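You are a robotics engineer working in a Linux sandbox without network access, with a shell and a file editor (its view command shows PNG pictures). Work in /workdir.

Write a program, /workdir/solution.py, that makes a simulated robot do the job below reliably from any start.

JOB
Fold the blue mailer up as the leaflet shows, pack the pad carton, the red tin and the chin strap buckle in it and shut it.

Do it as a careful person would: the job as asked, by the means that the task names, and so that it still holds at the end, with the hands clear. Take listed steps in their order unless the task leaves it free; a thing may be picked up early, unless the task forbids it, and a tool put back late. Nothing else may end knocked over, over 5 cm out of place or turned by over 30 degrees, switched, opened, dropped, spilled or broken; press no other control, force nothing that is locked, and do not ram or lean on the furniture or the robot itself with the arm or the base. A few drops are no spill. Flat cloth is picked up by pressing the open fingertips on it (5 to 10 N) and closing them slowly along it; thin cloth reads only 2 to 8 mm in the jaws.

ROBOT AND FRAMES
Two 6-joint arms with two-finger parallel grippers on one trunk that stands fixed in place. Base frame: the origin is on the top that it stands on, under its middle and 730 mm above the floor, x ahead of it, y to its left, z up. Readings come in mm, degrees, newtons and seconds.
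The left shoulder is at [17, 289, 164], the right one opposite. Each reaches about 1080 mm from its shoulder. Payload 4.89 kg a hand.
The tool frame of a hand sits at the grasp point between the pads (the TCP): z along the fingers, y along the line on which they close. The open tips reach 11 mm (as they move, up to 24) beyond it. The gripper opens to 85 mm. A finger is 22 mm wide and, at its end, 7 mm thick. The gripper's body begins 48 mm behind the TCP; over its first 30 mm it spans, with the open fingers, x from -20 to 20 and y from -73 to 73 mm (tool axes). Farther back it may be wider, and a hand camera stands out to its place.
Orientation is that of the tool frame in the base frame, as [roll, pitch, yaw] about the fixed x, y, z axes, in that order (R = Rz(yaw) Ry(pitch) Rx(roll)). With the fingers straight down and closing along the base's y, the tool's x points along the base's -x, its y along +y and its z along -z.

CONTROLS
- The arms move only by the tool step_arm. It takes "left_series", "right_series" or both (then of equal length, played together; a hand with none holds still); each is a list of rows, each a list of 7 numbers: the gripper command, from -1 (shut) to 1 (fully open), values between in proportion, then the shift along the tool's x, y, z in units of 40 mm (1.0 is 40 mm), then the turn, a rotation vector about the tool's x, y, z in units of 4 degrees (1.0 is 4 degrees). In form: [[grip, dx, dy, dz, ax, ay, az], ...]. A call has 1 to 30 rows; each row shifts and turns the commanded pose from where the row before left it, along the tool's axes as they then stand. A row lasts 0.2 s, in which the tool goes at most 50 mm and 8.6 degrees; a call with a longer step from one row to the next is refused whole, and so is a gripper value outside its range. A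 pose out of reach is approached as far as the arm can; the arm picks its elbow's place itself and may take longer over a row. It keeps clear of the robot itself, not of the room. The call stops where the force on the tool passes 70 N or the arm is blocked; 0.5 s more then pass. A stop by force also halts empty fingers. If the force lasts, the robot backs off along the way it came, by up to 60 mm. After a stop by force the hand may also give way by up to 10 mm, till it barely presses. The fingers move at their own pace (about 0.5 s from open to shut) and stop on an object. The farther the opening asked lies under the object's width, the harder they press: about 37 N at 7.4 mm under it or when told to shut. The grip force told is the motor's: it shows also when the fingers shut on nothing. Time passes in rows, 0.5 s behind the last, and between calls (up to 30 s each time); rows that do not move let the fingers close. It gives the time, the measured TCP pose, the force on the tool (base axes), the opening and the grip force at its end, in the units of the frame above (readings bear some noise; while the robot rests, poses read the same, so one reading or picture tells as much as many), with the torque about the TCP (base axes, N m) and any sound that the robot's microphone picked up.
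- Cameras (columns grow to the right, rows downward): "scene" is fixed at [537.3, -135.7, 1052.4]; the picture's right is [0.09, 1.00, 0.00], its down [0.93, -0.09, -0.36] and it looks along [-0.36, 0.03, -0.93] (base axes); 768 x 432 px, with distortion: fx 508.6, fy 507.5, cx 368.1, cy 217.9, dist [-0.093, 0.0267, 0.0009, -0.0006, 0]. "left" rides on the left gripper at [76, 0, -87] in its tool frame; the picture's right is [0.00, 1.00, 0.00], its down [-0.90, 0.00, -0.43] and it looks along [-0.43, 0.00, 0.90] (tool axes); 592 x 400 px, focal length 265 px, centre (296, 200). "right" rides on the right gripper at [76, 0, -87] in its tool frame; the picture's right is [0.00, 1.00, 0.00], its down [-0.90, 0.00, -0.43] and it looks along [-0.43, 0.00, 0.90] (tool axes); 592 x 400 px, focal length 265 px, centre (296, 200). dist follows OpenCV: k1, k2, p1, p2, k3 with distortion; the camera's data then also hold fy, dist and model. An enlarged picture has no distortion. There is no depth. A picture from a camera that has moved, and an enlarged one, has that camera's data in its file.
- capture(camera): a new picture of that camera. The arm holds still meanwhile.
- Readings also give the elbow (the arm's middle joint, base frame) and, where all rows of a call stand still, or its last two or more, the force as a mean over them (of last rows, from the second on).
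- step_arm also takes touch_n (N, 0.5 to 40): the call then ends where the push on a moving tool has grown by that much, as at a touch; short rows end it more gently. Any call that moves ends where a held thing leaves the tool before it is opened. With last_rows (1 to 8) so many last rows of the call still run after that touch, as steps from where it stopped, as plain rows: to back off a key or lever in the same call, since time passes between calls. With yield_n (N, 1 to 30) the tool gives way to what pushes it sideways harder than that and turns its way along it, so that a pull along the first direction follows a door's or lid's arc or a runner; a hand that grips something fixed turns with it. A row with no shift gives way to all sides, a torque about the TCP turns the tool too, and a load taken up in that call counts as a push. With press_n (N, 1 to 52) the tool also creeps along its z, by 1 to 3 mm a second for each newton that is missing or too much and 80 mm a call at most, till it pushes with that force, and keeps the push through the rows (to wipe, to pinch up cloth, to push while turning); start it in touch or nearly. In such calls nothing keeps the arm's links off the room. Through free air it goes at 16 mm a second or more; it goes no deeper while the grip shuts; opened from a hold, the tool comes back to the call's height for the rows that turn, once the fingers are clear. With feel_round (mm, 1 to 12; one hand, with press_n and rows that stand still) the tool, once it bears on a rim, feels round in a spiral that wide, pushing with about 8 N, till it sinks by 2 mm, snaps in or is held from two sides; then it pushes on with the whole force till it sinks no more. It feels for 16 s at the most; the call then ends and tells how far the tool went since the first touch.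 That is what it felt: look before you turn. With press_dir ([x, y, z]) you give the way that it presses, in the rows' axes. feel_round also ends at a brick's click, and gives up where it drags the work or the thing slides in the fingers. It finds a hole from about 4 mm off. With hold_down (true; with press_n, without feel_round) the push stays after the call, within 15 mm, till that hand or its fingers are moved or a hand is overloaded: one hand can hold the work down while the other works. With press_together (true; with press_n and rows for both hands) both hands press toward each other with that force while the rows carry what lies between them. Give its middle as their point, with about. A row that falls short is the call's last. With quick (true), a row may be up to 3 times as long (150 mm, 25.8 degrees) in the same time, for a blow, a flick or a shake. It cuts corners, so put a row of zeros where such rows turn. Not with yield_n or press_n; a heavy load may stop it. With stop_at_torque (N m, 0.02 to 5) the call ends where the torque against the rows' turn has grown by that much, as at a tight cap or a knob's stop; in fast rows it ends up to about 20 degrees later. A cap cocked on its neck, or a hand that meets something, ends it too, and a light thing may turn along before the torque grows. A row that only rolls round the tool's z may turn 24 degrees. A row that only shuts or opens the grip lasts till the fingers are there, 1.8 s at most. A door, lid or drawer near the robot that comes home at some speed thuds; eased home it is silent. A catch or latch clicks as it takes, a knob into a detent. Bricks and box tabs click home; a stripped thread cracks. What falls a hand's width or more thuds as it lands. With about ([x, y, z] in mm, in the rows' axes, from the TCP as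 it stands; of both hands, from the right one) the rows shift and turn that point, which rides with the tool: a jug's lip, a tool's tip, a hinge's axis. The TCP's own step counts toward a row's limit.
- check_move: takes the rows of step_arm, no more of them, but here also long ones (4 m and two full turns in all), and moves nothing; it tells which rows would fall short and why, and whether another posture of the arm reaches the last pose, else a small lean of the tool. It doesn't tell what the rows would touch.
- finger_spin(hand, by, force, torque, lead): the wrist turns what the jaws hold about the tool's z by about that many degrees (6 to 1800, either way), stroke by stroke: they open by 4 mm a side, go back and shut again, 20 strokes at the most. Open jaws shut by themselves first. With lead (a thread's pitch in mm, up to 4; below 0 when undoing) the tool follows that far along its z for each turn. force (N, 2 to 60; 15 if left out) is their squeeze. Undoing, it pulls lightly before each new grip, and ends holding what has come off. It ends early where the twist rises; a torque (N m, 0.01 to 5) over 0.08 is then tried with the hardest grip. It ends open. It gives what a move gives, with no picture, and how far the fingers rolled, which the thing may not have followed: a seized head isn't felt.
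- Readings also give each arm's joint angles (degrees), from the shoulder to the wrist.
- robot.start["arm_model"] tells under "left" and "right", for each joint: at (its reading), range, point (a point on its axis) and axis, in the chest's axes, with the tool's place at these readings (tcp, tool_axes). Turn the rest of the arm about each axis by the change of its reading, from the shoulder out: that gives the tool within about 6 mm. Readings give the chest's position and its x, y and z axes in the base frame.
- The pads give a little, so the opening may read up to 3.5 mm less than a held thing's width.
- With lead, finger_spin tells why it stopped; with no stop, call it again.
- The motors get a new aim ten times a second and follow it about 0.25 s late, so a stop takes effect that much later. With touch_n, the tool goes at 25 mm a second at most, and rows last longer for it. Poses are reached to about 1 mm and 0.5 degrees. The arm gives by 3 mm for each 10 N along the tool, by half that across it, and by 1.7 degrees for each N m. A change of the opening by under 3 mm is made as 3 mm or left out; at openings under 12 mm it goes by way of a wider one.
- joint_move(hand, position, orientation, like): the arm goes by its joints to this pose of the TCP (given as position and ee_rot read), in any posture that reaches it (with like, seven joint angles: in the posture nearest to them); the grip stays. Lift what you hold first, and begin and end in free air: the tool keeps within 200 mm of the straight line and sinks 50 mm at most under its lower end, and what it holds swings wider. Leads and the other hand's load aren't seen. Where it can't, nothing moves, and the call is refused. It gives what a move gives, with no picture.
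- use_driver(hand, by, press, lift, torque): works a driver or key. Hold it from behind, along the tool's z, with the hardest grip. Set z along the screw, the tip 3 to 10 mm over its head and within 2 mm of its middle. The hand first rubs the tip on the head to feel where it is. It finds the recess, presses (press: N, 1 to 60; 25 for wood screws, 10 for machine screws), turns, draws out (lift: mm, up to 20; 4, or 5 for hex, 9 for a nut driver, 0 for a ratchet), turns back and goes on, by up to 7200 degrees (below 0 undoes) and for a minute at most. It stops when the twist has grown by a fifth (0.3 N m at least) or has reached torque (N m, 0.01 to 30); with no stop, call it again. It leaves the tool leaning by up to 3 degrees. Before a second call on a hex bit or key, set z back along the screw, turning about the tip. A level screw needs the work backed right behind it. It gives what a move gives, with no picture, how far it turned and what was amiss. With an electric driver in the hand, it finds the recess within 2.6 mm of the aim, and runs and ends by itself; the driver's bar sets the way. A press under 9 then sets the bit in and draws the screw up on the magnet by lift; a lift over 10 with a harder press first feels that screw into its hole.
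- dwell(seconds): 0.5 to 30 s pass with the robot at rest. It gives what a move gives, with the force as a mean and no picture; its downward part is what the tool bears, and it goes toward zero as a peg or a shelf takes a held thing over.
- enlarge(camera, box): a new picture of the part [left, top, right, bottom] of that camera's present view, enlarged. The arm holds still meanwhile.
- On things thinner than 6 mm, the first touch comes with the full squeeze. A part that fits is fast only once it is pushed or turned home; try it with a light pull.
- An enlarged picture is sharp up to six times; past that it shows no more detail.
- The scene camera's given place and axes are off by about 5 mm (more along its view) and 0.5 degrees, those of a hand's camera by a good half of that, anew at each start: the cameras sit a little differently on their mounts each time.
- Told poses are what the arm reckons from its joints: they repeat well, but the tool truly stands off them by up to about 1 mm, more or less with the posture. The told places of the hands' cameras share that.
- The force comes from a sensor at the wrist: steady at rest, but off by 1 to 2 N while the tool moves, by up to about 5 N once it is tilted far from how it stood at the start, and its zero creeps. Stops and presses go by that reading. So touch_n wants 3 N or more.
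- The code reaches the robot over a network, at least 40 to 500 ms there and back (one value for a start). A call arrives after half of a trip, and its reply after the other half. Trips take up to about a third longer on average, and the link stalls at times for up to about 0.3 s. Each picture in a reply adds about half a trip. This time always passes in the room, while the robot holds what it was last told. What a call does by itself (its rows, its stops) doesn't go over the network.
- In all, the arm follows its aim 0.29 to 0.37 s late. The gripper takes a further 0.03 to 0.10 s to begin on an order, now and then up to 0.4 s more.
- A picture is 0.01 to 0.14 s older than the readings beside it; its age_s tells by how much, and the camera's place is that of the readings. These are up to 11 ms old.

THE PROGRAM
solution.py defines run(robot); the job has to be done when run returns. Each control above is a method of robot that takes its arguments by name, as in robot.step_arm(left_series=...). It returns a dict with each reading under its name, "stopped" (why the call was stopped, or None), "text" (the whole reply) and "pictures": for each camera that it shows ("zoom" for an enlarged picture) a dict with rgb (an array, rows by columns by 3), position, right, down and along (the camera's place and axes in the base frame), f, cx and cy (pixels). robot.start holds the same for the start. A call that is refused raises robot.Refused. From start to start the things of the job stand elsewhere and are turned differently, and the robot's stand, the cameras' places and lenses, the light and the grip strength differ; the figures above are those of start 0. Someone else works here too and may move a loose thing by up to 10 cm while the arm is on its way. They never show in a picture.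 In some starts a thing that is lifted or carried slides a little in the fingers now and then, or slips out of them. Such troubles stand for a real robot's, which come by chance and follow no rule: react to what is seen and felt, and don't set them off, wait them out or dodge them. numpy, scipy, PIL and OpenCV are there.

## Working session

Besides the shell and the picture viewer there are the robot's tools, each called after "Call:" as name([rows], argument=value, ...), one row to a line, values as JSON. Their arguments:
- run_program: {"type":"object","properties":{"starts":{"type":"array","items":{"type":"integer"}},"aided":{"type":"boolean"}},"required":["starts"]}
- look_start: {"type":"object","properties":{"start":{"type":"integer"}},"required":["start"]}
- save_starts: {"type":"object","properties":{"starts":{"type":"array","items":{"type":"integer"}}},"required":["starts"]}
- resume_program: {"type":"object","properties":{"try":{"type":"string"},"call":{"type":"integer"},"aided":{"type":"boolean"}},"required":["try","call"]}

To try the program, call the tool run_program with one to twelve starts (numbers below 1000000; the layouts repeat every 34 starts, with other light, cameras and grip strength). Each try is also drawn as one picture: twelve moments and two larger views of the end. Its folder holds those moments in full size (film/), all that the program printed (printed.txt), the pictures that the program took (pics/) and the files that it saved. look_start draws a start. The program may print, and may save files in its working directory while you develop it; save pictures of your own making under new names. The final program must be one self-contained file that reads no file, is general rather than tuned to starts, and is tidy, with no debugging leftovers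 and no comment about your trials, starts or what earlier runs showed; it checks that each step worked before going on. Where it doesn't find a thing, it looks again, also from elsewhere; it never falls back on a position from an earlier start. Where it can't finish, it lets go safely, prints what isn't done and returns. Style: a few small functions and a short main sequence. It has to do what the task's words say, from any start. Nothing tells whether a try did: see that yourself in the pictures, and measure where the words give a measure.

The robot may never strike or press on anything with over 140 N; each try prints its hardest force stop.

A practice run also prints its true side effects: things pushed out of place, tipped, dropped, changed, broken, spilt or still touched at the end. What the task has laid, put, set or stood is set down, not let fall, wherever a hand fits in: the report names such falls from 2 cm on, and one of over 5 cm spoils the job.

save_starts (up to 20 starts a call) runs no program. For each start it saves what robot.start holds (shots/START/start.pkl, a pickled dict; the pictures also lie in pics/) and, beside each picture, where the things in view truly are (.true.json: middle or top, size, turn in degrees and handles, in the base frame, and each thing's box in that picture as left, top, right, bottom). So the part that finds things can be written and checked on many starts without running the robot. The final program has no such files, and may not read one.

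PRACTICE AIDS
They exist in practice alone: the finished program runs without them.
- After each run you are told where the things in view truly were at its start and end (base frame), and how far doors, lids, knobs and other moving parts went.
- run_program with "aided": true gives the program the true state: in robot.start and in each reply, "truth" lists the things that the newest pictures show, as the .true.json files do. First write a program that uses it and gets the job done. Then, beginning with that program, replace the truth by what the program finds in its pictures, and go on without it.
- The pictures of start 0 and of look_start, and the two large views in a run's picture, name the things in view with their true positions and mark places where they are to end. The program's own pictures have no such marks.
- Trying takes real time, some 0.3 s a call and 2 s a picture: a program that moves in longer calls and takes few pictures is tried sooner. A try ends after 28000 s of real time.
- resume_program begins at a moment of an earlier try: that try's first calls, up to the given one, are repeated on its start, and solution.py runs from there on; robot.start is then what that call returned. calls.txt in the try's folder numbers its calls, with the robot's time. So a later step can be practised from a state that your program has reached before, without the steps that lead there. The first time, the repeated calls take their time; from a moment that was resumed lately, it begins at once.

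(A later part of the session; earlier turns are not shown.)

```bash
cd /workdir; cat dev/base.py; wc -l dev/*.py
```

```text
import re

import numpy as np
import cv2
from scipy.optimize import least_squares, minimize
from scipy.spatial.distance import cdist
from scipy.spatial.transform import Rotation

A = np.array
X, Y, Z = np.eye(3)
HANDS = ('left', 'right')
HIGH = 250
DOWN = np.diag([-1., 1., -1.])
SIGN = {'left': 1, 'right': -1}
SHOULDER = {hand: A([60., 420 * sign, 164]) for hand, sign in SIGN.items()}


class Failed(Exception):
    """A step did not work."""


def unit(v):
    return A(v, float) / np.linalg.norm(v)


def rot(axis, deg):
    return Rotation.from_rotvec(unit(axis) * np.radians(deg)).as_matrix()


def cos(deg):
    return np.cos(np.radians(deg))


def sin(deg):
    return np.sin(np.radians(deg))


def tool(z, x):
    """Tool axes with the fingers along z and the camera towards x."""
    z = unit(z)
    x = unit(x - z * np.dot(x, z))
    return np.column_stack([x, np.cross(z, x), z])


def lean(towards, deg, camera):
    """Fingers down, camera as given, then the hand tilted to one side."""
    return rot(np.cross(Z, towards), deg) @ tool(-Z, camera)


def tip_length(gap):
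    """How far the fingertips reach beyond the TCP at this opening."""
    return np.sqrt(57.5 ** 2 - (gap / 2 - 5.7) ** 2) - 33


def other(hand):
    return HANDS[hand == 'left']


def bearing(hand, tip, R):
    """The direction of the arm's plane, in degrees."""
    x, y, _ = tip - 260 * R[:, 2] - SHOULDER[hand]
    return np.degrees(np.arctan2(y, x) + SIGN[hand] * np.arcsin(min(134 / np.hypot(x, y), 1)))


def wrap(angle, middle=0):
    return (angle - middle + 180) % 360 - 180 + middle


def split(hand, tip, R):
    """Tilt vector and spin of the tool, the spin within the wrist's range."""
    axis = np.cross(-Z, R[:, 2])
    tilt = axis / max(np.linalg.norm(axis), 1e-9) * np.arccos(np.clip(-R[2, 2], -1, 1))
    x = Rotation.from_rotvec(-tilt).apply(R[:, 0])
    spin = wrap(np.degrees(np.arctan2(-x[1], -x[0])), bearing(hand, tip, R))
    return A([tilt[0], tilt[1], np.radians(spin)])


def join(angles):
    return (Rotation.from_rotvec([*angles[:2], 0]) * Rotation.from_rotvec([0, 0, angles[2]])).as_matrix() @ DOWN


class Arms:
    """Moves the hands along waypoints (fingertip position, axes, opening)."""

    def __init__(self, robot):
        self.robot = robot
        self.now = robot.start
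        self.gap = {h: min(self.opening(h), 85) for h in HANDS}
        self.aim = {h: self.tcp(h) for h in HANDS}
        self.pressed, self.laden, self.gripping, self.clicks = set(), set(), {}, 0
        self.mount = {h: np.zeros(6) for h in HANDS}

    def tcp(self, hand):
        R = Rotation.from_euler('xyz', self.now[hand + '_ee_rot'], degrees=True).as_matrix()
        return A(self.now[hand + '_position'], float), R

    def tip(self, hand):
        p, R = self.tcp(hand)
        return p + R[:, 2] * tip_length(self.opening(hand))

    def opening(self, hand):
        return self.now[hand + '_finger_gap']

    def here(self, hand, shift=(0, 0, 0), gap=None):
        """The waypoint last aimed at, shifted or with another opening."""
        p, R = self.aim[hand]
        return p + R[:, 2] * tip_length(self.gap[hand]) + shift, R, self.gap[hand] if gap is None else gap

    def path(self, hand, way, mm, deg):
        """The waypoints cut into steps, as TCP poses with their openings."""
        p, R = self.aim[hand]
        steps = []
        for tip, R1, gap in way:
            tip0 = p + R[:, 2] * tip_length(gap)
            a0, a1 = split(hand, tip0, R), split(hand, tip, R1)
            turn = np.degrees(np.linalg.norm(a1 - a0))
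            n = int(max(np.linalg.norm(tip - tip0) / mm, turn / deg) - 1e-3) + 1
            for t in np.arange(1, n + 1) / n:
                R = join(a0 + (a1 - a0) * t)
                p = tip0 + (tip - tip0) * t - R[:, 2] * tip_length(gap)
                steps.append((p, R, gap))
        return steps

    def rows(self, hand, steps):
        rows = []
        for q, Q, gap in steps:
            p, R = self.aim[hand]
            turn = Rotation.from_matrix(R.T @ Q).as_rotvec(degrees=True)
            rows.append([float(v) for v in (gap / 42.5 - 1, *R.T @ (q - p) / 40, *turn / 4)])
            self.aim[hand], self.gap[hand] = (q, Q), gap
        return rows

    def sync(self, *hands):
        self.aim.update({h: self.tcp(h) for h in hands})

    def move(self, ways, mm=42, deg=7.5, **options):
        """Plays the ways of one or both hands; a stop that was not asked for fails."""
        paths = {h: self.path(h, way, mm, deg) for h, way in ways.items()}
        n = max(map(len, paths.values()))
        for i in range(0, n, 30):
            series = {h + '_series': self.rows(h, (path + path[-1:] * n)[i:min(i + 30, n)]) for h, path in paths.items()}
            self.now = self.robot.step_arm(**series, **options)
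            self.clicks += str(self.now.get('heard')).count('click')
            stopped = self.now['stopped'] or ('out of reach' in self.now['text'] and 'a pose is out of reach')
            if stopped or 'press_n' in options:
                self.sync(*ways)
            if stopped and 'left the tool' in stopped and ('press_n' in options or not self.gripping.keys() & ways):
                row = i + int(re.search(r'row (\d+)', stopped).group(1)) - 1
                rest = {h: [(p + R[:, 2] * tip_length(gap), R, gap) for p, R, gap in path[row:] or path[-1:]]
                        for h, path in paths.items()}
                return self.move(rest, mm, deg, **options)
            if stopped and 'as was asked' in stopped:
                return True
            if stopped:
                raise Failed(stopped)
        return False

    def go(self, hand, *way, **options):
        return self.move({hand: way}, **options)

    def press(self, hand, direction, newtons, *way, **options):
        along = self.aim[hand][1].T @ unit(direction)
        self.pressed.add(hand)
        return self.go(hand, *way, press_n=newtons, press_dir=along.tolist(), **options)

    def wait(self, seconds):
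        self.now = self.robot.dwell(seconds=seconds)
  167 dev/base.py
   79 dev/dbg.py
   87 dev/dry.py
   39 dev/e10.py
    5 dev/e11.py
   19 dev/e12.py
   14 dev/e13.py
   13 dev/e14.py
   17 dev/e5.py
   20 dev/e6.py
    6 dev/e7.py
   26 dev/e8.py
   17 dev/e9.py
   20 dev/final.py
  332 dev/fold.py
  326 dev/items.py
   38 dev/kin.py
   77 dev/lid.py
   56 dev/main.py
   72 dev/model.py
   37 dev/off.py
  252 dev/see.py
   16 dev/sweep.py
   14 dev/tile.py
 1749 total
```

```bash
cd /workdir; cat dev/fold.py
```

```text
class Box:
    """The mailer's frame: x along the front wall, y towards the lid."""

    def __init__(self):
        self.angles = {}
        self.place((0, 0), 0)

    def place(self, centre, yaw):
        self.c, self.yaw, self.R = A([centre[0], centre[1], 0.]), yaw, rot(Z, yaw)

    def at(self, tip, R, gap=0):
        return self.c + self.R @ A(tip, float), self.R @ R, gap

    def stand(self, lid=False):
        """The folding place, where the flat lid overhangs the table, or the place for work on the lid."""
        return A([self.edge - 90, -50] if lid else [self.edge - 77, -60])

    def hand(self, side):
        return HANDS[int(side * self.R[1, 0] < 0)]

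    def side(self, hand):
        return 1 if hand == self.hand(1) else -1


def wall(end, angle):
    """Foot, direction upwards and inner normal of the front (-1) or back (1) wall."""
    return A([0, end * 56.5, 1.5]), end * Y * cos(angle) + Z * sin(angle), Z * cos(angle) - end * Y * sin(angle)


def against(point, push, R):
    """The place of shut fingertips that push on a point of a panel."""
    return point - push * (np.abs(push @ R[:, :2]) @ [11, 7.5]), R


def above(point, height):
    return A([point[0][0], point[0][1], height]), *point[1:]


def drawn_back(point, mm):
    return point[0] - point[1][:, 2] * mm, *point[1:]


def leave(arms, hand, *shifts):
    """Takes a pressing hand off its work, into free air."""
    arms.go(hand, *[arms.here(hand, shift) for shift in shifts], mm=20)
    arms.sync(hand)
    arms.pressed.discard(hand)


def let_go(arms, hand, gap=25):
    """Opens the fingers and draws back: by the way that the hand came, if it has taken the front wall."""
    arms.sync(hand)
    arms.pressed.discard(hand)
    arms.laden.discard(hand)
    shifts = [[0, 0, 0]] * 3 + arms.gripping.pop(hand, [[0, 0, -70]])
    arms.go(hand, *[arms.here(hand, arms.aim[hand][1] @ shift, gap) for shift in shifts], mm=20)


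def release(arms, hand):
    if hand in arms.gripping:
        let_go(arms, hand)
    if hand in arms.pressed:
        leave(arms, hand, 30 * Z)


def rise(arms, hand):
    """Goes straight up, clear of the lid, and puts the hand upright."""
    release(arms, hand)
    tip, R, gap = above(arms.here(hand), HIGH)
    if arms.here(hand)[0][2] < HIGH - 5:
        arms.go(hand, (tip, join(split(hand, tip, R) * Z), gap))


def stand_off(arms, hand):
    place = A([460, 300, HIGH] if hand == 'left' else [430, -320, HIGH])
    if np.linalg.norm(arms.here(hand)[0] - place) > 5:
        rise(arms, hand)
        arms.go(hand, (place, DOWN, 0))


def recover(arms):
    """After a mishap: sets down what a hand carries, lets go and draws both hands back."""
    for hand in HANDS:
        for _ in range(3):
            try:
                arms.sync(hand)
                if hand in arms.laden and arms.opening(hand) > 25:
                    arms.go(hand, above(arms.here(hand), 3), mm=5, touch_n=5)
                if arms.here(hand)[0][2] < HIGH - 5:
                    let_go(arms, hand, min(arms.opening(hand) + 15, 85))
                rise(arms, hand)
                break
            except Failed as error:
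                print(f'Drawing the {hand} hand back: {error}')


def attempt(arms, action, *arguments):
    """Gives what an action gives, or None, with the hands drawn back, if it is interrupted."""
    try:
        return action(arms, *arguments)
    except Failed as error:
        print(f'Interrupted: {error}')
        recover(arms)


def persist(arms, action, *arguments):
    """Gives what an action gives, at the second go if the first is interrupted."""
    result = attempt(arms, lambda *given: [action(*given)], *arguments)
    return result[0] if result else action(arms, *arguments)


def travel(arms, hand, goal, height):
    """Up, across and down to 15 mm short of the goal, the rest slowly."""
    release(arms, hand)
    here = arms.here(hand)
    arms.go(hand, above(here, max(height, here[0][2])), above(goal, max(height, goal[0][2])), above(goal, goal[0][2] + 15))
    arms.sync(hand)
    arms.go(hand, goal, mm=6)


def hold(arms, hand, point, newtons, height=100):
    """Keeps the box down with shut fingertips on a point."""
    travel(arms, hand, point, max(height, arms.here(hand)[0][2]))
    arms.press(hand, -Z, newtons, *[arms.here(hand)] * 5, hold_down=True)


def front_grip(box, side, slant):
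    """The place and axes of a grip on the front wall, slanting to one side but keeping off a folded wing."""
    foot, up, _ = wall(-1, np.clip(box.angles['front'], 86, 89))
    aside = 12 if ('wing', side) in box.angles else 28
    return foot + side * aside * X + (34 if slant else 30) * up, tool(-up - side * X * slant, side * X)


def take_front(arms, box, side, slant=.45):
    hand, (tip, R) = box.hand(side), front_grip(box, side, slant)
    shifts = A([[0, -30, 48], [0, -5, 42], [0, 0, 0]] if ('wing', side) in box.angles else [-55 * R[:, 2], [0, 0, 0]])
    travel(arms, hand, box.at(tip + shifts[0], R, 38), max(100, arms.here(hand)[0][2]))
    arms.go(hand, *[box.at(tip + shift, R, 38) for shift in shifts[1:]], mm=20)
    arms.gripping[hand] = list(shifts[::-1] @ R)
    arms.go(hand, *[box.at(tip, R)] * 3)
    show(arms,box,'gripped',hand[0])
    if not 1.2 < arms.opening(hand) < 6:
        raise Failed('the front wall is not in the fingers')


def turn_box(arms, box, hand, place, yaw, slant=.45):
    """Takes the box by its front wall, slides it to a place and turns it there."""
    side, way = box.side(hand), []
    take_front(arms, box, side, slant)
    for angle in np.linspace(box.yaw, yaw, 2 + int(abs(yaw - box.yaw) / 15)):
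        box.place(place, angle)
        way.append(box.at(*front_grip(box, side, slant)))
    arms.go(hand, *way, mm=22, deg=5.5)


def settle(arms, box):
    """Brings the box to the folding place unless it stands there."""
    for _ in range(4):
        if np.linalg.norm(box.c[:2] - box.stand() - [4, 0]) < 12 and abs(box.yaw + 72) < 6:
            return
        stand_off(arms, 'left')
        turn_box(arms, box, 'right', box.stand(), -72, 0)
        look(arms, box, 'right')
    raise Failed('the mailer is not at the folding place')


def pry(arms, box, hand, u):
    """Lifts the flat front wall by a fingertip pushed against its cut edge."""
    travel(arms, hand, box.at([u, -138, 3.5], tool(-Z, Y)), 100)
    arms.go(hand, arms.here(hand, -7 * Z), mm=.7, touch_n=4)
    arms.go(hand, arms.here(hand, .4 * Z), arms.here(hand, box.R @ [0, 4, .4]), mm=4)
    arms.press(hand, box.R @ Y, 14, *[arms.here(hand)] * 7)
    up = lambda angle: box.R @ wall(-1, angle)[1]
    for a in range(0, 75, 15):
        arms.press(hand, -up(a + 5), 14, *[arms.here(hand, 62.5 * (up(b) - up(a))) for b in range(a + 3, a + 16, 3)])
    show(arms,box,'pry',hand[0])
    if arms.tip(hand)[2] < 25:
        raise Failed('the front wall has slipped off the finger')
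    box.angles = {'front': 45}
    leave(arms, hand, box.R @ [0, -20, 8], box.R @ [0, -55, -5])


def sweep(box, hinge, flat, up, reach, R):
    """The fingertips' waypoint on a panel's outer face, by its angle and a distance from it."""
    def at(angle, off=0):
        out, push = flat * cos(angle) + up * sin(angle), up * cos(angle) - flat * sin(angle)
        return box.at(*against(hinge + reach * out - (1.5 + off) * push, push, R(angle)))
    return at


def overfold(arms, hand, at, first, top, last, seconds=5):
    """Folds a panel well past its place, so that it springs back to it."""
    arms.go(hand, *[at(a) for a in np.linspace(first, top, int((top - first) / 8))], mm=15)
    arms.wait(seconds)
    arms.go(hand, *[at(a) for a in np.linspace(top, last, int((top - last) / 10))], mm=15)


def raise_front(arms, box, side):
    hand = box.hand(side)
    def pin(u, v, tilt):
        points = [box.at([-side * u, v, 8], lean(ahead * Y - side * X, tilt, -side * X)) for ahead in (.35, -.2, -.8)]
        return roomiest(other(hand), box, points, 15)
    stand_off(arms, hand)
    hold(arms, other(hand), pin(35, 15, 18), 48)
    look(arms, box, hand)
    if 'front' not in box.angles:
        pry(arms, box, hand, side * 27)
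    hold(arms, other(hand), pin(65, 38, 15), 35, 30)
    R = tool(-wall(-1, 55)[1], Y)
    arms.go(hand, *[box.at([side * 40, -135, z], R) for z in (arms.here(hand)[0][2], 20)])
    overfold(arms, hand, sweep(box, A([side * 40, -56.5, 1.5]), -Y, Z, 48, lambda angle: R), 40, 155, 65)
    arms.go(hand, box.at([side * 40, -115, 60], R))


def raise_back(arms, box, side):
    """Reaches under the lid where it overhangs the table and swings the back wall up."""
    settle(arms, box)
    hand = box.hand(side)
    def at(angle, u, off=0):
        foot, up, inward = wall(1, angle)
        R = tool(-wall(1, min(angle - 47, 50))[1] - .55 * X, X)
        return box.at(*against(foot + u * X + np.interp(angle, [0, 50], [62, 45]) * up - (1.5 + off) * inward, inward, R))
    arms.go(hand, box.at([220, 120, 130], tool(-Z, X)))
    hold(arms, other(hand), box.at([-50, -22, 8], lean(-X, 15, -X)), 35)
    arms.go(hand, box.at([260, 170, -20], tool(-wall(1, -10)[1] - .55 * X, X)), at(0, 200, 45), at(0, 40, 45), at(0, 40, 15))
    arms.go(hand, *[at(a, 40 - a / 2.5) for a in range(0, 91, 15)], mm=10)
    arms.wait(2)
    arms.go(hand, *[at(a, 5) for a in (70, 50, 30)], at(30, -40), mm=12)
    hold(arms, other(hand), box.at([-190, 0, 8], lean(1.5 * Y - X, 20, -X)), 45)
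    overfold(arms, hand, lambda a: at(a, -40), 45, 162, 65, 16)
    arms.go(hand, at(65, -40, 40), at(90, 220, 70))


def fold_ears(arms, box, side):
    settle(arms, box)
    hand = box.hand(side)
    stand_off(arms, hand)
    hold(arms, other(hand), box.at([-side * 45, -8, 8], lean(-side * X, 15, -side * X)), 46)
    look(arms, box, hand)
    for end, room in ((-1, 26), (1, 22)):
        foot, up, inward = wall(end, 85)
        def R(angle):
            out = side * X if end < 0 else rot(-side * Z, np.clip(angle, 0, 90)) @ X * side
            return tool(-Z - side * X * .18 - out * (0 if end < 0 else np.interp(angle, [15, 80], [.45, .2])), out)
        at = sweep(box, foot + side * 90 * X + 36 * up, side * X, inward, 38, R)
        travel(arms, hand, drawn_back(at(-15, room), 60), 100)
        arms.go(hand, at(-15, room))
        overfold(arms, hand, at, -15, 152, 70)
        arms.go(hand, drawn_back(at(70), 60))


def tilt_side(arms, box, side):
    """Tips the box over by its front wall, so that the table creases an outer side wall."""
    hand, hinge, (point, R) = box.hand(-side), A([side * 93.3, 0, 1.5]), front_grip(box, -side, .45)
    def at(angle):
        turn = rot(Y, side * angle)
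        return box.at(hinge + turn @ (point - hinge) + [-side * angle, 0, min(angle / 3, 3)], turn @ R)
    arms.go(hand, *[at(a) for a in np.linspace(5, 62, 12)], mm=15, deg=5)
    arms.wait(3)
    arms.go(hand, *[at(a) for a in (55, 45, 35, 25, 15, 9, 5, 2, 0)], mm=15, deg=5)
    box.angles = {**box.angles, ('outer', side): 29}


def nudge_back(arms, box, side):
    """Pushes the back wall upright by a wing, so that the side wall passes its ear."""
    hand = box.hand(side)
    at = sweep(box, A([side * 128, 56.5, 1.5]), Y, Z, 128, lambda angle: tool(-Z, side * X))
    travel(arms, hand, at(90, 69), 230)
    arms.go(hand, at(90), at(90), mm=12); state(arms,box,hand,'B','lid','rW')
    arms.go(hand, at(90, 30), above(at(90, 30), 230))


def raise_side(arms, box, side):
    """Stands the side flap up and creases it along the top of the wall."""
    hand = box.hand(side)
    def at(u, z, tilt=14):
        R = lean(side * X, tilt, -side * X)
        return box.at(A([side * u, 0, z]) - R[:, 0] * 11, R)
    travel(arms, hand, at(228, 35, 8), 130)
    arms.go(hand, *[at(*p) for p in ((203, 45), (182, 77), (155, 98), (123, 111), (96, 112), (97, 82), (78, 79), (62, 75), (55, 69))], mm=12)
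    arms.go(hand, at(100, 100, 8), at(180, 100, 0))


def roll_side(arms, box, side):
    """Rolls the inner wall over the ears with one finger while the other backs the outer wall."""
    hand = box.hand(side)
    def at(u, z, tilt=0, gap=45):
        R = lean(side * X, tilt, -Y)
        return box.at(A([side * u, 0, z]) - R[:, 1] * np.sign(R[0, 1]) * side * gap / 2, R, gap)
    arms.go(hand, at(230, 80))
    arms.go(hand, at(192, 72, 12), at(150, 58, 22), at(125, 55, 22), at(97, 55, 22), mm=12)
    arms.go(hand, at(96, 52), at(96, 28), mm=4, deg=3)
    arms.go(hand, *[at(95.5, z, 0, gap) for z, gap in ((28, 35), (19, 30), (12, 25), (14, 17), (16, 10)) for _ in range(2)])
    for z in (16, 20, 24):
        arms.go(hand, at(95.5, z, 0, 0)); show(arms,box,'pinched',hand[0])
        if arms.opening(hand) < 12:
            break
    arms.press(hand, -Z, 42, *[arms.here(hand)] * 8); show(arms,box,'rolled',hand[0])
    let_go(arms, hand)
    arms.go(hand, above(arms.here(hand), 90))


def press_ridge(arms, box, side, v, newtons):
    hand, at = box.hand(side), lambda z: box.at([side * 89, v, z], tool(-Z, -Y))
    arms.go(hand, at(90), at(90))
    arms.go(hand, at(72), mm=6)
    arms.press(hand, -Z, newtons, *[arms.here(hand)] * 10); show(arms,box,'ridge',hand[0])
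    leave(arms, hand, 30 * Z)


def fold_side(arms, box, side):
    """Rolls a side wall in and presses on it till both of its tabs have clicked."""
    settle(arms, box)
    hand, clicks = box.hand(side), arms.clicks
    stand_off(arms, hand)
    take_front(arms, box, -side)
    if ('outer', side) not in box.angles:
        tilt_side(arms, box, side)
    arms.press(other(hand), -Z, 15, *[arms.here(other(hand))] * 5, hold_down=True)
    look(arms, box, hand)
    if box.angles['back'] < 85:
        nudge_back(arms, box, side)
        look(arms, box, hand)
    raise_side(arms, box, side)
    box.angles = {**box.angles, **parts(ROLL, side, 48)}
    roll_side(arms, box, side)
    for v, newtons in ((0, 18), (-22, 28), (15, 28)):
        press_ridge(arms, box, side, v, newtons)
        if arms.clicks >= clicks + 2:
            break
```

```bash
cd /workdir; cat dev/items.py
```

```text
LIFT = A([0, 0, 24, 0, 0])


class Item:
    """A thing to pack: its size, that of its plain body, its colour as a whole and one that it shows somewhere."""

    def __init__(self, name, length, width, body=None, colour=None, mark=None, slot=None):
        self.name, self.length, self.width, self.body, self.colour, self.mark = name, length, width, body, colour, mark
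        self.slot, self.round, self.c, self.yaw = slot, length == width, None, 0

    def hand(self):
        return HANDS[int(self.c[1] < -60)]

    def outline(self, centre, yaw, size=None):
        corners = [(cos(a), sin(a), 0) for a in range(0, 360, 20)] if self.round else [(1, 1, 0), (-1, 1, 0), (-1, -1, 0), (1, -1, 0)]
        return A(corners) * (size or (self.length, self.width, 0)) / 2 @ rot(Z, yaw).T + [*centre[:2], 0]


def locate(view, item, area, edge):
    """Score, place and yaw of an item's best match within an area (x from, to, y from, to)."""
    def find(area, z, step, shape, yaws, ring):
        points = grid(area[0] - 72, area[1] + 72, area[2] - 72, area[3] + 72, z, step)
        (shade, seen), (marks, _) = (view.plan(getattr(view, colour), points) for colour in (item.colour, item.mark))
        weight = ramp(cv2.blur(marks * seen, (60 // step,) * 2), 0, .008) * np.pad(seen[72 // step:-72 // step, 72 // step:-72 // step], 72 // step)
        floor = seen & (points[..., 0] > edge)
        shade[floor] += (.5 - shade[floor]) * shade[floor].sum() / (floor.sum() + 1)
        return match(np.where(seen, shade, .5), points, lambda yaw: [shape(yaw)], [0] if item.round else yaws, ring, weight)
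    def silhouette(yaw):
        foot = item.outline((x, y), yaw, item.body)
        return np.vstack([foot, view.shadow(foot + item.body[2] * Z, 0)]) - [x, y, 0]
    _, (x, y), yaw = find(area, 8, 4, lambda yaw: item.outline((0, 0), yaw), range(0, 180, 15), 14)
    return find((x - 16, x + 16, y - 16, y + 16), 0, 1, silhouette, yaw + np.arange(-20, 21, 1.5), 6)


def grip(pose, gap=0):
    """The waypoint for a pose: x, y, height of the item's foot, the camera's heading, the hand's lean that way."""
    x, y, z, heading, tilt = pose
    way = rot(Z, heading) @ X
    return A([x, y, z + 4.5 + 11 * sin(abs(tilt))]), lean(way, tilt, way), gap


def swing(hand, *poses):
    """The poses on a way that curves round the arm's own foot."""
    x0, y0, _ = SHOULDER[hand]
    def polar(x, y, z, heading, tilt):
        angle = np.degrees(np.arctan2(y - y0, x - x0))
        return angle, np.hypot(x - x0, y - y0), z, wrap(heading - angle, -150 * SIGN[hand]), tilt
    steps = [polar(*poses[0])]
    for pose in poses[1:]:
        n = 2 + int(np.max(np.abs(np.subtract(polar(*pose), steps[-1])) / [8, 40, 40, 14, 14]))
        steps += list(np.linspace(steps[-1], polar(*pose), n)[1:])
    return [A([x0 + r * cos(a), y0 + r * sin(a), z, a + turn, tilt]) for a, r, z, turn, tilt in steps]


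def balls(*rods):
    """Centres and radii of balls strung along rods (end, end, radius)."""
    return np.vstack([np.column_stack([np.linspace(a, b, 9), [radius] * 9]) for a, b, radius in rods])


def apart(a, b):
    return (cdist(a[:, :3], b[:, :3]) - a[:, 3:] - b[:, 3]).min()


def elbow_room(hand, point, edge, standing=np.zeros((1, 4))):
    """How far (mm) the arm at a waypoint keeps from itself, its joints' ends, the pole, the wall, the vice and what stands."""
    (tip, R, _), sign, shoulder = point, SIGN[hand], SHOULDER[hand]
    wrist, ahead = tip - 260 * R[:, 2], rot(Z, bearing(hand, tip, R)) @ X
    across = np.cross(ahead, Z) * sign
    link = unit(np.cross(across, R[:, 2])) * sign
    out, up = (wrist - 100 * link - shoulder) @ np.column_stack([ahead, Z])
    bend = np.degrees(np.arccos(np.clip((out ** 2 + up ** 2 - 425 ** 2 - 392 ** 2) / (2 * 425 * 392), -1, 1)))
    rise = np.degrees(np.arctan2(out, up) - np.arctan2(392 * sin(bend), 425 + 392 * cos(bend)))
    elbow = shoulder + 425 * (ahead * sin(rise) + Z * cos(rise))
    roll = np.degrees(np.arctan2(R[:, 1] @ link, -R[:, 0] @ link))
    on = lambda x, y, z: tip + R @ A([x, y, z])
    near = balls((shoulder - 150 * Z, shoulder, 95), (shoulder, shoulder + 150 * across, 84),
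                 (shoulder + 138 * across, elbow + 138 * across, 86))
    far = balls((wrist - 100 * link - 162 * across, wrist - 100 * link - 70 * across, 42), (wrist - 20 * link, wrist + 40 * link, 42),
                (wrist, on(0, 0, -123), 40), (on(0, -50, -86), on(0, 50, -86), 28), (on(0, -25, -12), on(0, 25, -12), 21),
                (on(40, 0, -138), on(78, 0, -110), 21), (on(-48, 0, -148), on(-48, 0, -128), 20))
    room = balls((0 * Z, 70 * Z, 60), (0 * Z, 400 * Z, 25), ([edge - 55, 378, 216], [edge + 115, 378, 216], 10),
                 ([edge - 20, 460, 230], [edge + 80, 460, 230], 50), ([-100, -170, 100], [-100, 170, 100], 10))
    behind = min(elbow[0], (elbow + 150 * across)[0]) - 85 - (edge - 700)
    jaws = balls((on(0, -45, -45), on(0, 45, -45), 22), (on(-25, 0, -5), on(25, 0, -5), 26))
    return min(apart(near, far[18:]), apart(far, room), apart(np.vstack([far[27:], jaws]), standing), behind, 6 * (159 - bend), 5 * (bend - 15), 3 * (170 - abs(roll)))


def slack(hand, pose, box):
    return elbow_room(hand, grip(pose), box.edge, box.standing)


def gate(hand, edge):
    """The pose beside the folding place by which a hand leaves for its side of the table and returns."""
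    return A([edge - 150, 85, 120, 198, 15] if hand == 'left' else [edge - 75, -215, 120, 198, 15])


def porch(hand, edge):
    """Where a hand comes down to the gate's height with its elbow clear of the wall."""
    return gate(hand, edge) + A([60, -60, 0, 0, 0]) * (hand == 'right')


def backed(pose, mm):
    tip, R, _ = grip(pose)
    return pose - [*(R[:, 2] * mm), 0, 0]


def holds(item):
    """Poses and widths by which to take an item, the best first and by one end last. Only the first kind fits into the box."""
    turns = range(0, 360, 20) if item.round else (0, 180, 90, 270)
    found = [(A([*item.c, 0, item.yaw + turn, tilt]), item.length if turn % 180 else item.width)
             for tilt in (15, 25, 35, -35, -45) for turn in turns]
    ends = [(pose - [*rot(Z, pose[3]) @ X * (item.length - width) * .6, 0, 0], width) for pose, width in found if pose[4] == -45]
    return sorted(found, key=lambda hold: abs(hold[0][4]) + 40 * (hold[1] > item.width)) + ends


def finger_room(pose, width, others):
    """How far the open fingers keep from other items."""
    tip, R, _ = grip(pose)
    fingers = [tip + side * R[:, 1] * (width / 2 + 12) + along * rot(Z, pose[3]) @ X for side in (-1, 1) for along in (-11, 0, 20)]
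    gaps = [-cv2.pointPolygonTest(o.outline(o.c, o.yaw)[:, :2].astype('f4'), tuple(f[:2]), True) for o in others for f in fingers]
    return 2 * min(gaps, default=99)


def free_floor(shapes):
    """Gives a function that tells how far an outline keeps from these outlines, seen from above."""
    cell = lambda points: np.clip(np.round(points[:, :2] / 4 + [75, 190]).astype(np.int32), 0, [249, 379])
    free = np.ones((380, 250), np.uint8)
    for shape in shapes:
        cv2.fillPoly(free, [cell(shape)], 0)
    far = np.minimum(cv2.distanceTransform(free, cv2.DIST_L2, 5).T, 99) * 4
    return lambda outline: far[tuple(cell(np.vstack([outline, (outline + np.roll(outline, 1, 0)) / 2])).T)].min()


def best(options, rating, enough):
    """The first option that is rated well enough, or else the best one; with its rating."""
    rated = [(-99, 1, None)]
    for option in options:
        rated.append((rating(option), -len(rated), option))
        if rated[-1][0] >= enough:
            break
    return max(rated)[::2]


def roomiest(hand, box, points, enough):
    return best(points, lambda point: elbow_room(hand, point, box.edge), enough)[1]


def way_slack(hand, box, *poses):
    return min(slack(hand, pose, box) for pose in swing(hand, *poses))


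def access(hand, box, pose):
    """The slack in a pose and on the way from it to the gate."""
    there = slack(hand, pose, box)
    return there if there < -20 else way_slack(hand, box, pose, backed(pose, 90), gate(hand, box.edge))


def choose_rest(item, pose, width, others, far, box, packing):
    """Where to set a held item down: out of the way, or else where it can be gripped anew for packing."""
    hand, near = item.hand(), free_floor([o.outline(o.c, o.yaw) for o in others])
    turns = range(0, 360, 60) if item.round else (0, 180) if width == item.width else (90, 270)
    def rating(to):
        outline = item.outline(to, item.yaw + to[3] - pose[3])
        if far(outline) < 16 or near(outline) < 36 or outline[:, 0].max() > box.edge - 15 or slack(hand, to, box) < 7:
            return -99
        if packing and all(access(hand, box, A([*to[:3], to[3] + turn, 15])) < 12 for turn in turns):
            return -99
        return min(way_slack(hand, box, pose + LIFT, to + LIFT), access(hand, box, to))
    options = [A([x, y * SIGN[hand], 0, pose[3] + turn, pose[4]])
               for x in np.arange(box.edge - 55, 5, -20) for y in range(140, 461, 20) for turn in range(-150, 181, 30)]
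    aim = gate(hand, box.edge) if packing else pose
    options.sort(key=lambda to: np.hypot(*(to - aim)[:2]) + abs(to[3] - pose[3]) / 2)
    return best(options, rating, min(7, slack(hand, pose + LIFT, box) - 2))


def choose_hold(item, others, far, box, packing):
    """A hold that the arm can reach, and the place of rest that it leads to: none if it leads straight into the box."""
    points = rim_points(box)[::5]
    box.standing = np.vstack([np.insert(points[points[:, 2] > 20], 3, 2, axis=1), [0, 0, 0, 0]])
    rating = lambda hold: min(finger_room(*hold, others), access(item.hand(), box, hold[0]))
    ranked = sorted([(min(rating(hold), 7), hold) for hold in holds(item)], key=lambda rated: -rated[0])
    for room, (pose, width) in ranked:
        if packing and room > 3 and pose[4] == 15 and width == item.width:
            return pose, width, None
    for room, (pose, width) in ranked[:8]:
        way, to = choose_rest(item, pose, width, others, far, box, packing)
        if way > min(room, 5) - 4 and room > -14:
            return pose, width, to
    raise Failed(f'the {item.name} is out of reach')


def follow(arms, hand, gap, *poses, **options):
    return arms.go(hand, *[grip(pose, gap) for pose in swing(hand, *poses)], **options)


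def find_item(box, item, views, area):
    score, place, yaw = max((locate(view, item, area, box.edge) for view in views), key=lambda found: found[0])
    log('  find',item.name,round(score,2),place,yaw)
    if score > .38:
        item.c, item.yaw = place, yaw
    return score > .38


def spot(arms, box, hand, item, centre, reach):
    return find_item(box, item, [picture(arms, hand)], np.repeat(centre[:2], 2) + reach * A([-1, 1, -1, 1]))


def search(arms, box, item, views=()):
    """Finds an item anywhere on the table, in the pictures given or in new ones from other places."""
    for attempt in range(3):
        if find_item(box, item, views or survey(arms, attempt + 1), (-30, box.edge, -530, 530)):
            return
        views = ()
    raise Failed(f'the {item.name} is nowhere to be seen')


def holding(arms, hand, width):
    return -12 < arms.opening(hand) - width < 4


def take(arms, box, item, hand, pose, width):
    """Looks at an item again from close by and grips it; gives the pose, or None if the plan has to be made anew."""
    gap, was = min(width + 24, 85), (item.c, item.yaw)
    stand_off(arms, other(hand))
    travel(arms, hand, grip(porch(hand, box.edge), gap), HIGH)
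    follow(arms, hand, gap, porch(hand, box.edge), gate(hand, box.edge), backed(pose, 90), backed(pose, 90))
    if not spot(arms, box, hand, item, item.c, 120):
        item.c = None
        return None
    shift, turn = item.c - was[0], 0 if item.round else wrap(2 * (item.yaw - was[1])) / 2
    if np.hypot(*shift) > 12 or abs(turn) > 12:
        return None
    pose = pose + [*shift, 0, turn, 0]
    arms.go(hand, grip(backed(pose, 70), gap), grip(backed(pose, 32), gap), mm=20)
    if not arms.go(hand, grip(pose, gap), mm=5, touch_n=6):
        arms.go(hand, *[grip(pose, width - 16)] * 3)
        show(arms,box,f"gripped {arms.now[hand+'_finger_force']}",hand[0])
        if holding(arms, hand, width):
            arms.laden.add(hand)
            return pose
    arms.go(hand, *[arms.here(hand, gap=gap)] * 2, grip(backed(pose, 90), gap), mm=20)


def set_down(arms, hand, width, play, *poses):
    """Carries the held item along the poses and lowers it at the last till it touches; tells whether it got there."""
    to = poses[-1]
    follow(arms, hand, width - 16, *poses[:-1], to + LIFT, mm=30)
    arrived = holding(arms, hand, width)
    if arrived:
        arms.go(hand, grip(to + LIFT / 2, width - 16), mm=15)
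        arms.go(hand, grip(to - LIFT / 6, width - 16), mm=2, touch_n=5)
        log('   set',arms.tip(hand),arms.opening(hand))
        arms.go(hand, *[arms.here(hand, Z * .5, min(width + play, 85))] * 3)
    arms.laden.discard(hand)
    arms.go(hand, *[grip(backed(to, mm), arms.gap[hand]) for mm in (30, 90, 90)], mm=20)
    return arrived


def push_aside(arms, box, hand, item):
    """Pushes an item towards a side wall, to make room for the next. The lean keeps the wrist off the lid."""
    u, v, end = item.slot
    side, behind = np.sign(end - u), item.width / 2 + 7.5
    at = lambda u, aside: box.at([u, v, 11], lean(aside * side * X - Y, 15 * np.hypot(1, aside), -Y))
    start = at(u - side * (behind + 7), .6)
    arms.go(hand, *[drawn_back(start, mm) for mm in (90, 90, 25)], mm=20)
    if not arms.go(hand, start, mm=5, touch_n=6):
        show(arms,box,'push from',hand[0])
        arms.go(hand, at(end - side * behind, .1), start, mm=8)
    arms.go(hand, drawn_back(start, 90), mm=20)


def put_in(arms, box, item, hand, pose):
    """Sets an item down where the hand fits into the box, then pushes it to its place."""
    inside = lambda u, v, z: A([*(box.c + box.R @ [u, v, 0])[:2], z, box.yaw - 90, 15])
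    u, v, end = item.slot
    if set_down(arms, hand, item.width, 8, pose, backed(pose, 90), gate(hand, box.edge), inside(u, v - 22, 95), inside(u, v, 3)) and end != u:
        push_aside(arms, box, hand, item)


def handle(arms, box, item, others, far, packing):
    """One go at moving an item: out of the way, or into the box. Tells whether it was seen afterwards."""
    hand = item.hand()
    pose, width, to = choose_hold(item, others, far, box, packing)
    log('hold',item.name,pose,width,to)
    held = take(arms, box, item, hand, pose, width)
    if held is not None and to is None:
        put_in(arms, box, item, hand, held)
        return find_item(box, item, [look(arms, box, hand)], np.repeat(box.c[:2], 2) + [-110, 110, -110, 110])
    seen = item.c is not None
    if held is not None:
        set_down(arms, hand, width, 20, held, held + LIFT, to)
        seen, pose = spot(arms, box, hand, item, to, 120), to
    follow(arms, hand, arms.gap[hand], backed(pose, 90), gate(hand, box.edge), porch(hand, box.edge))
    return seen


def move_item(arms, box, item, others, far, packing):
    """Handles an item and finds it again, whatever happens."""
    if not attempt(arms, handle, box, item, others, far, packing):
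        persist(arms, look, box, 'right')
        persist(arms, search, box, item)


def clear_way(arms, box, items):
    """Moves the items out of the area that the blank sweeps on its way to the folding place."""
    start, end = box.c[:2], box.stand()
    far = free_floor([shape for t in np.linspace(0, 1, 6) for shape in outlines(start + t * (end - start), box.yaw, {})] +
                     [shape for yaw in np.arange(box.yaw, -73, -5) for shape in outlines(end, yaw, {'front': 85})])
    for _ in range(12):
        in_way = [item for item in items if far(item.outline(item.c, item.yaw)) < 10]
        if not in_way:
            return
        move_item(arms, box, in_way[0], [item for item in items if item is not in_way[0]], far, False)
    raise Failed('the way for the mailer is not clear')


def pack(arms, box, item, others):
    for _ in range(8):
        persist(arms, settle, box)
        move_item(arms, box, item, others, free_floor([Item('box', 330, 260).outline(box.c, box.yaw)]), True)
        log('   in box at',(item.c - box.c[:2]) @ box.R[:2, :2],wrap(item.yaw-box.yaw))
        if (np.abs((item.c - box.c[:2]) @ box.R[:2, :2]) < [75, 45]).all():
            return
    raise Failed(f'the {item.name} is not in the box')
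```

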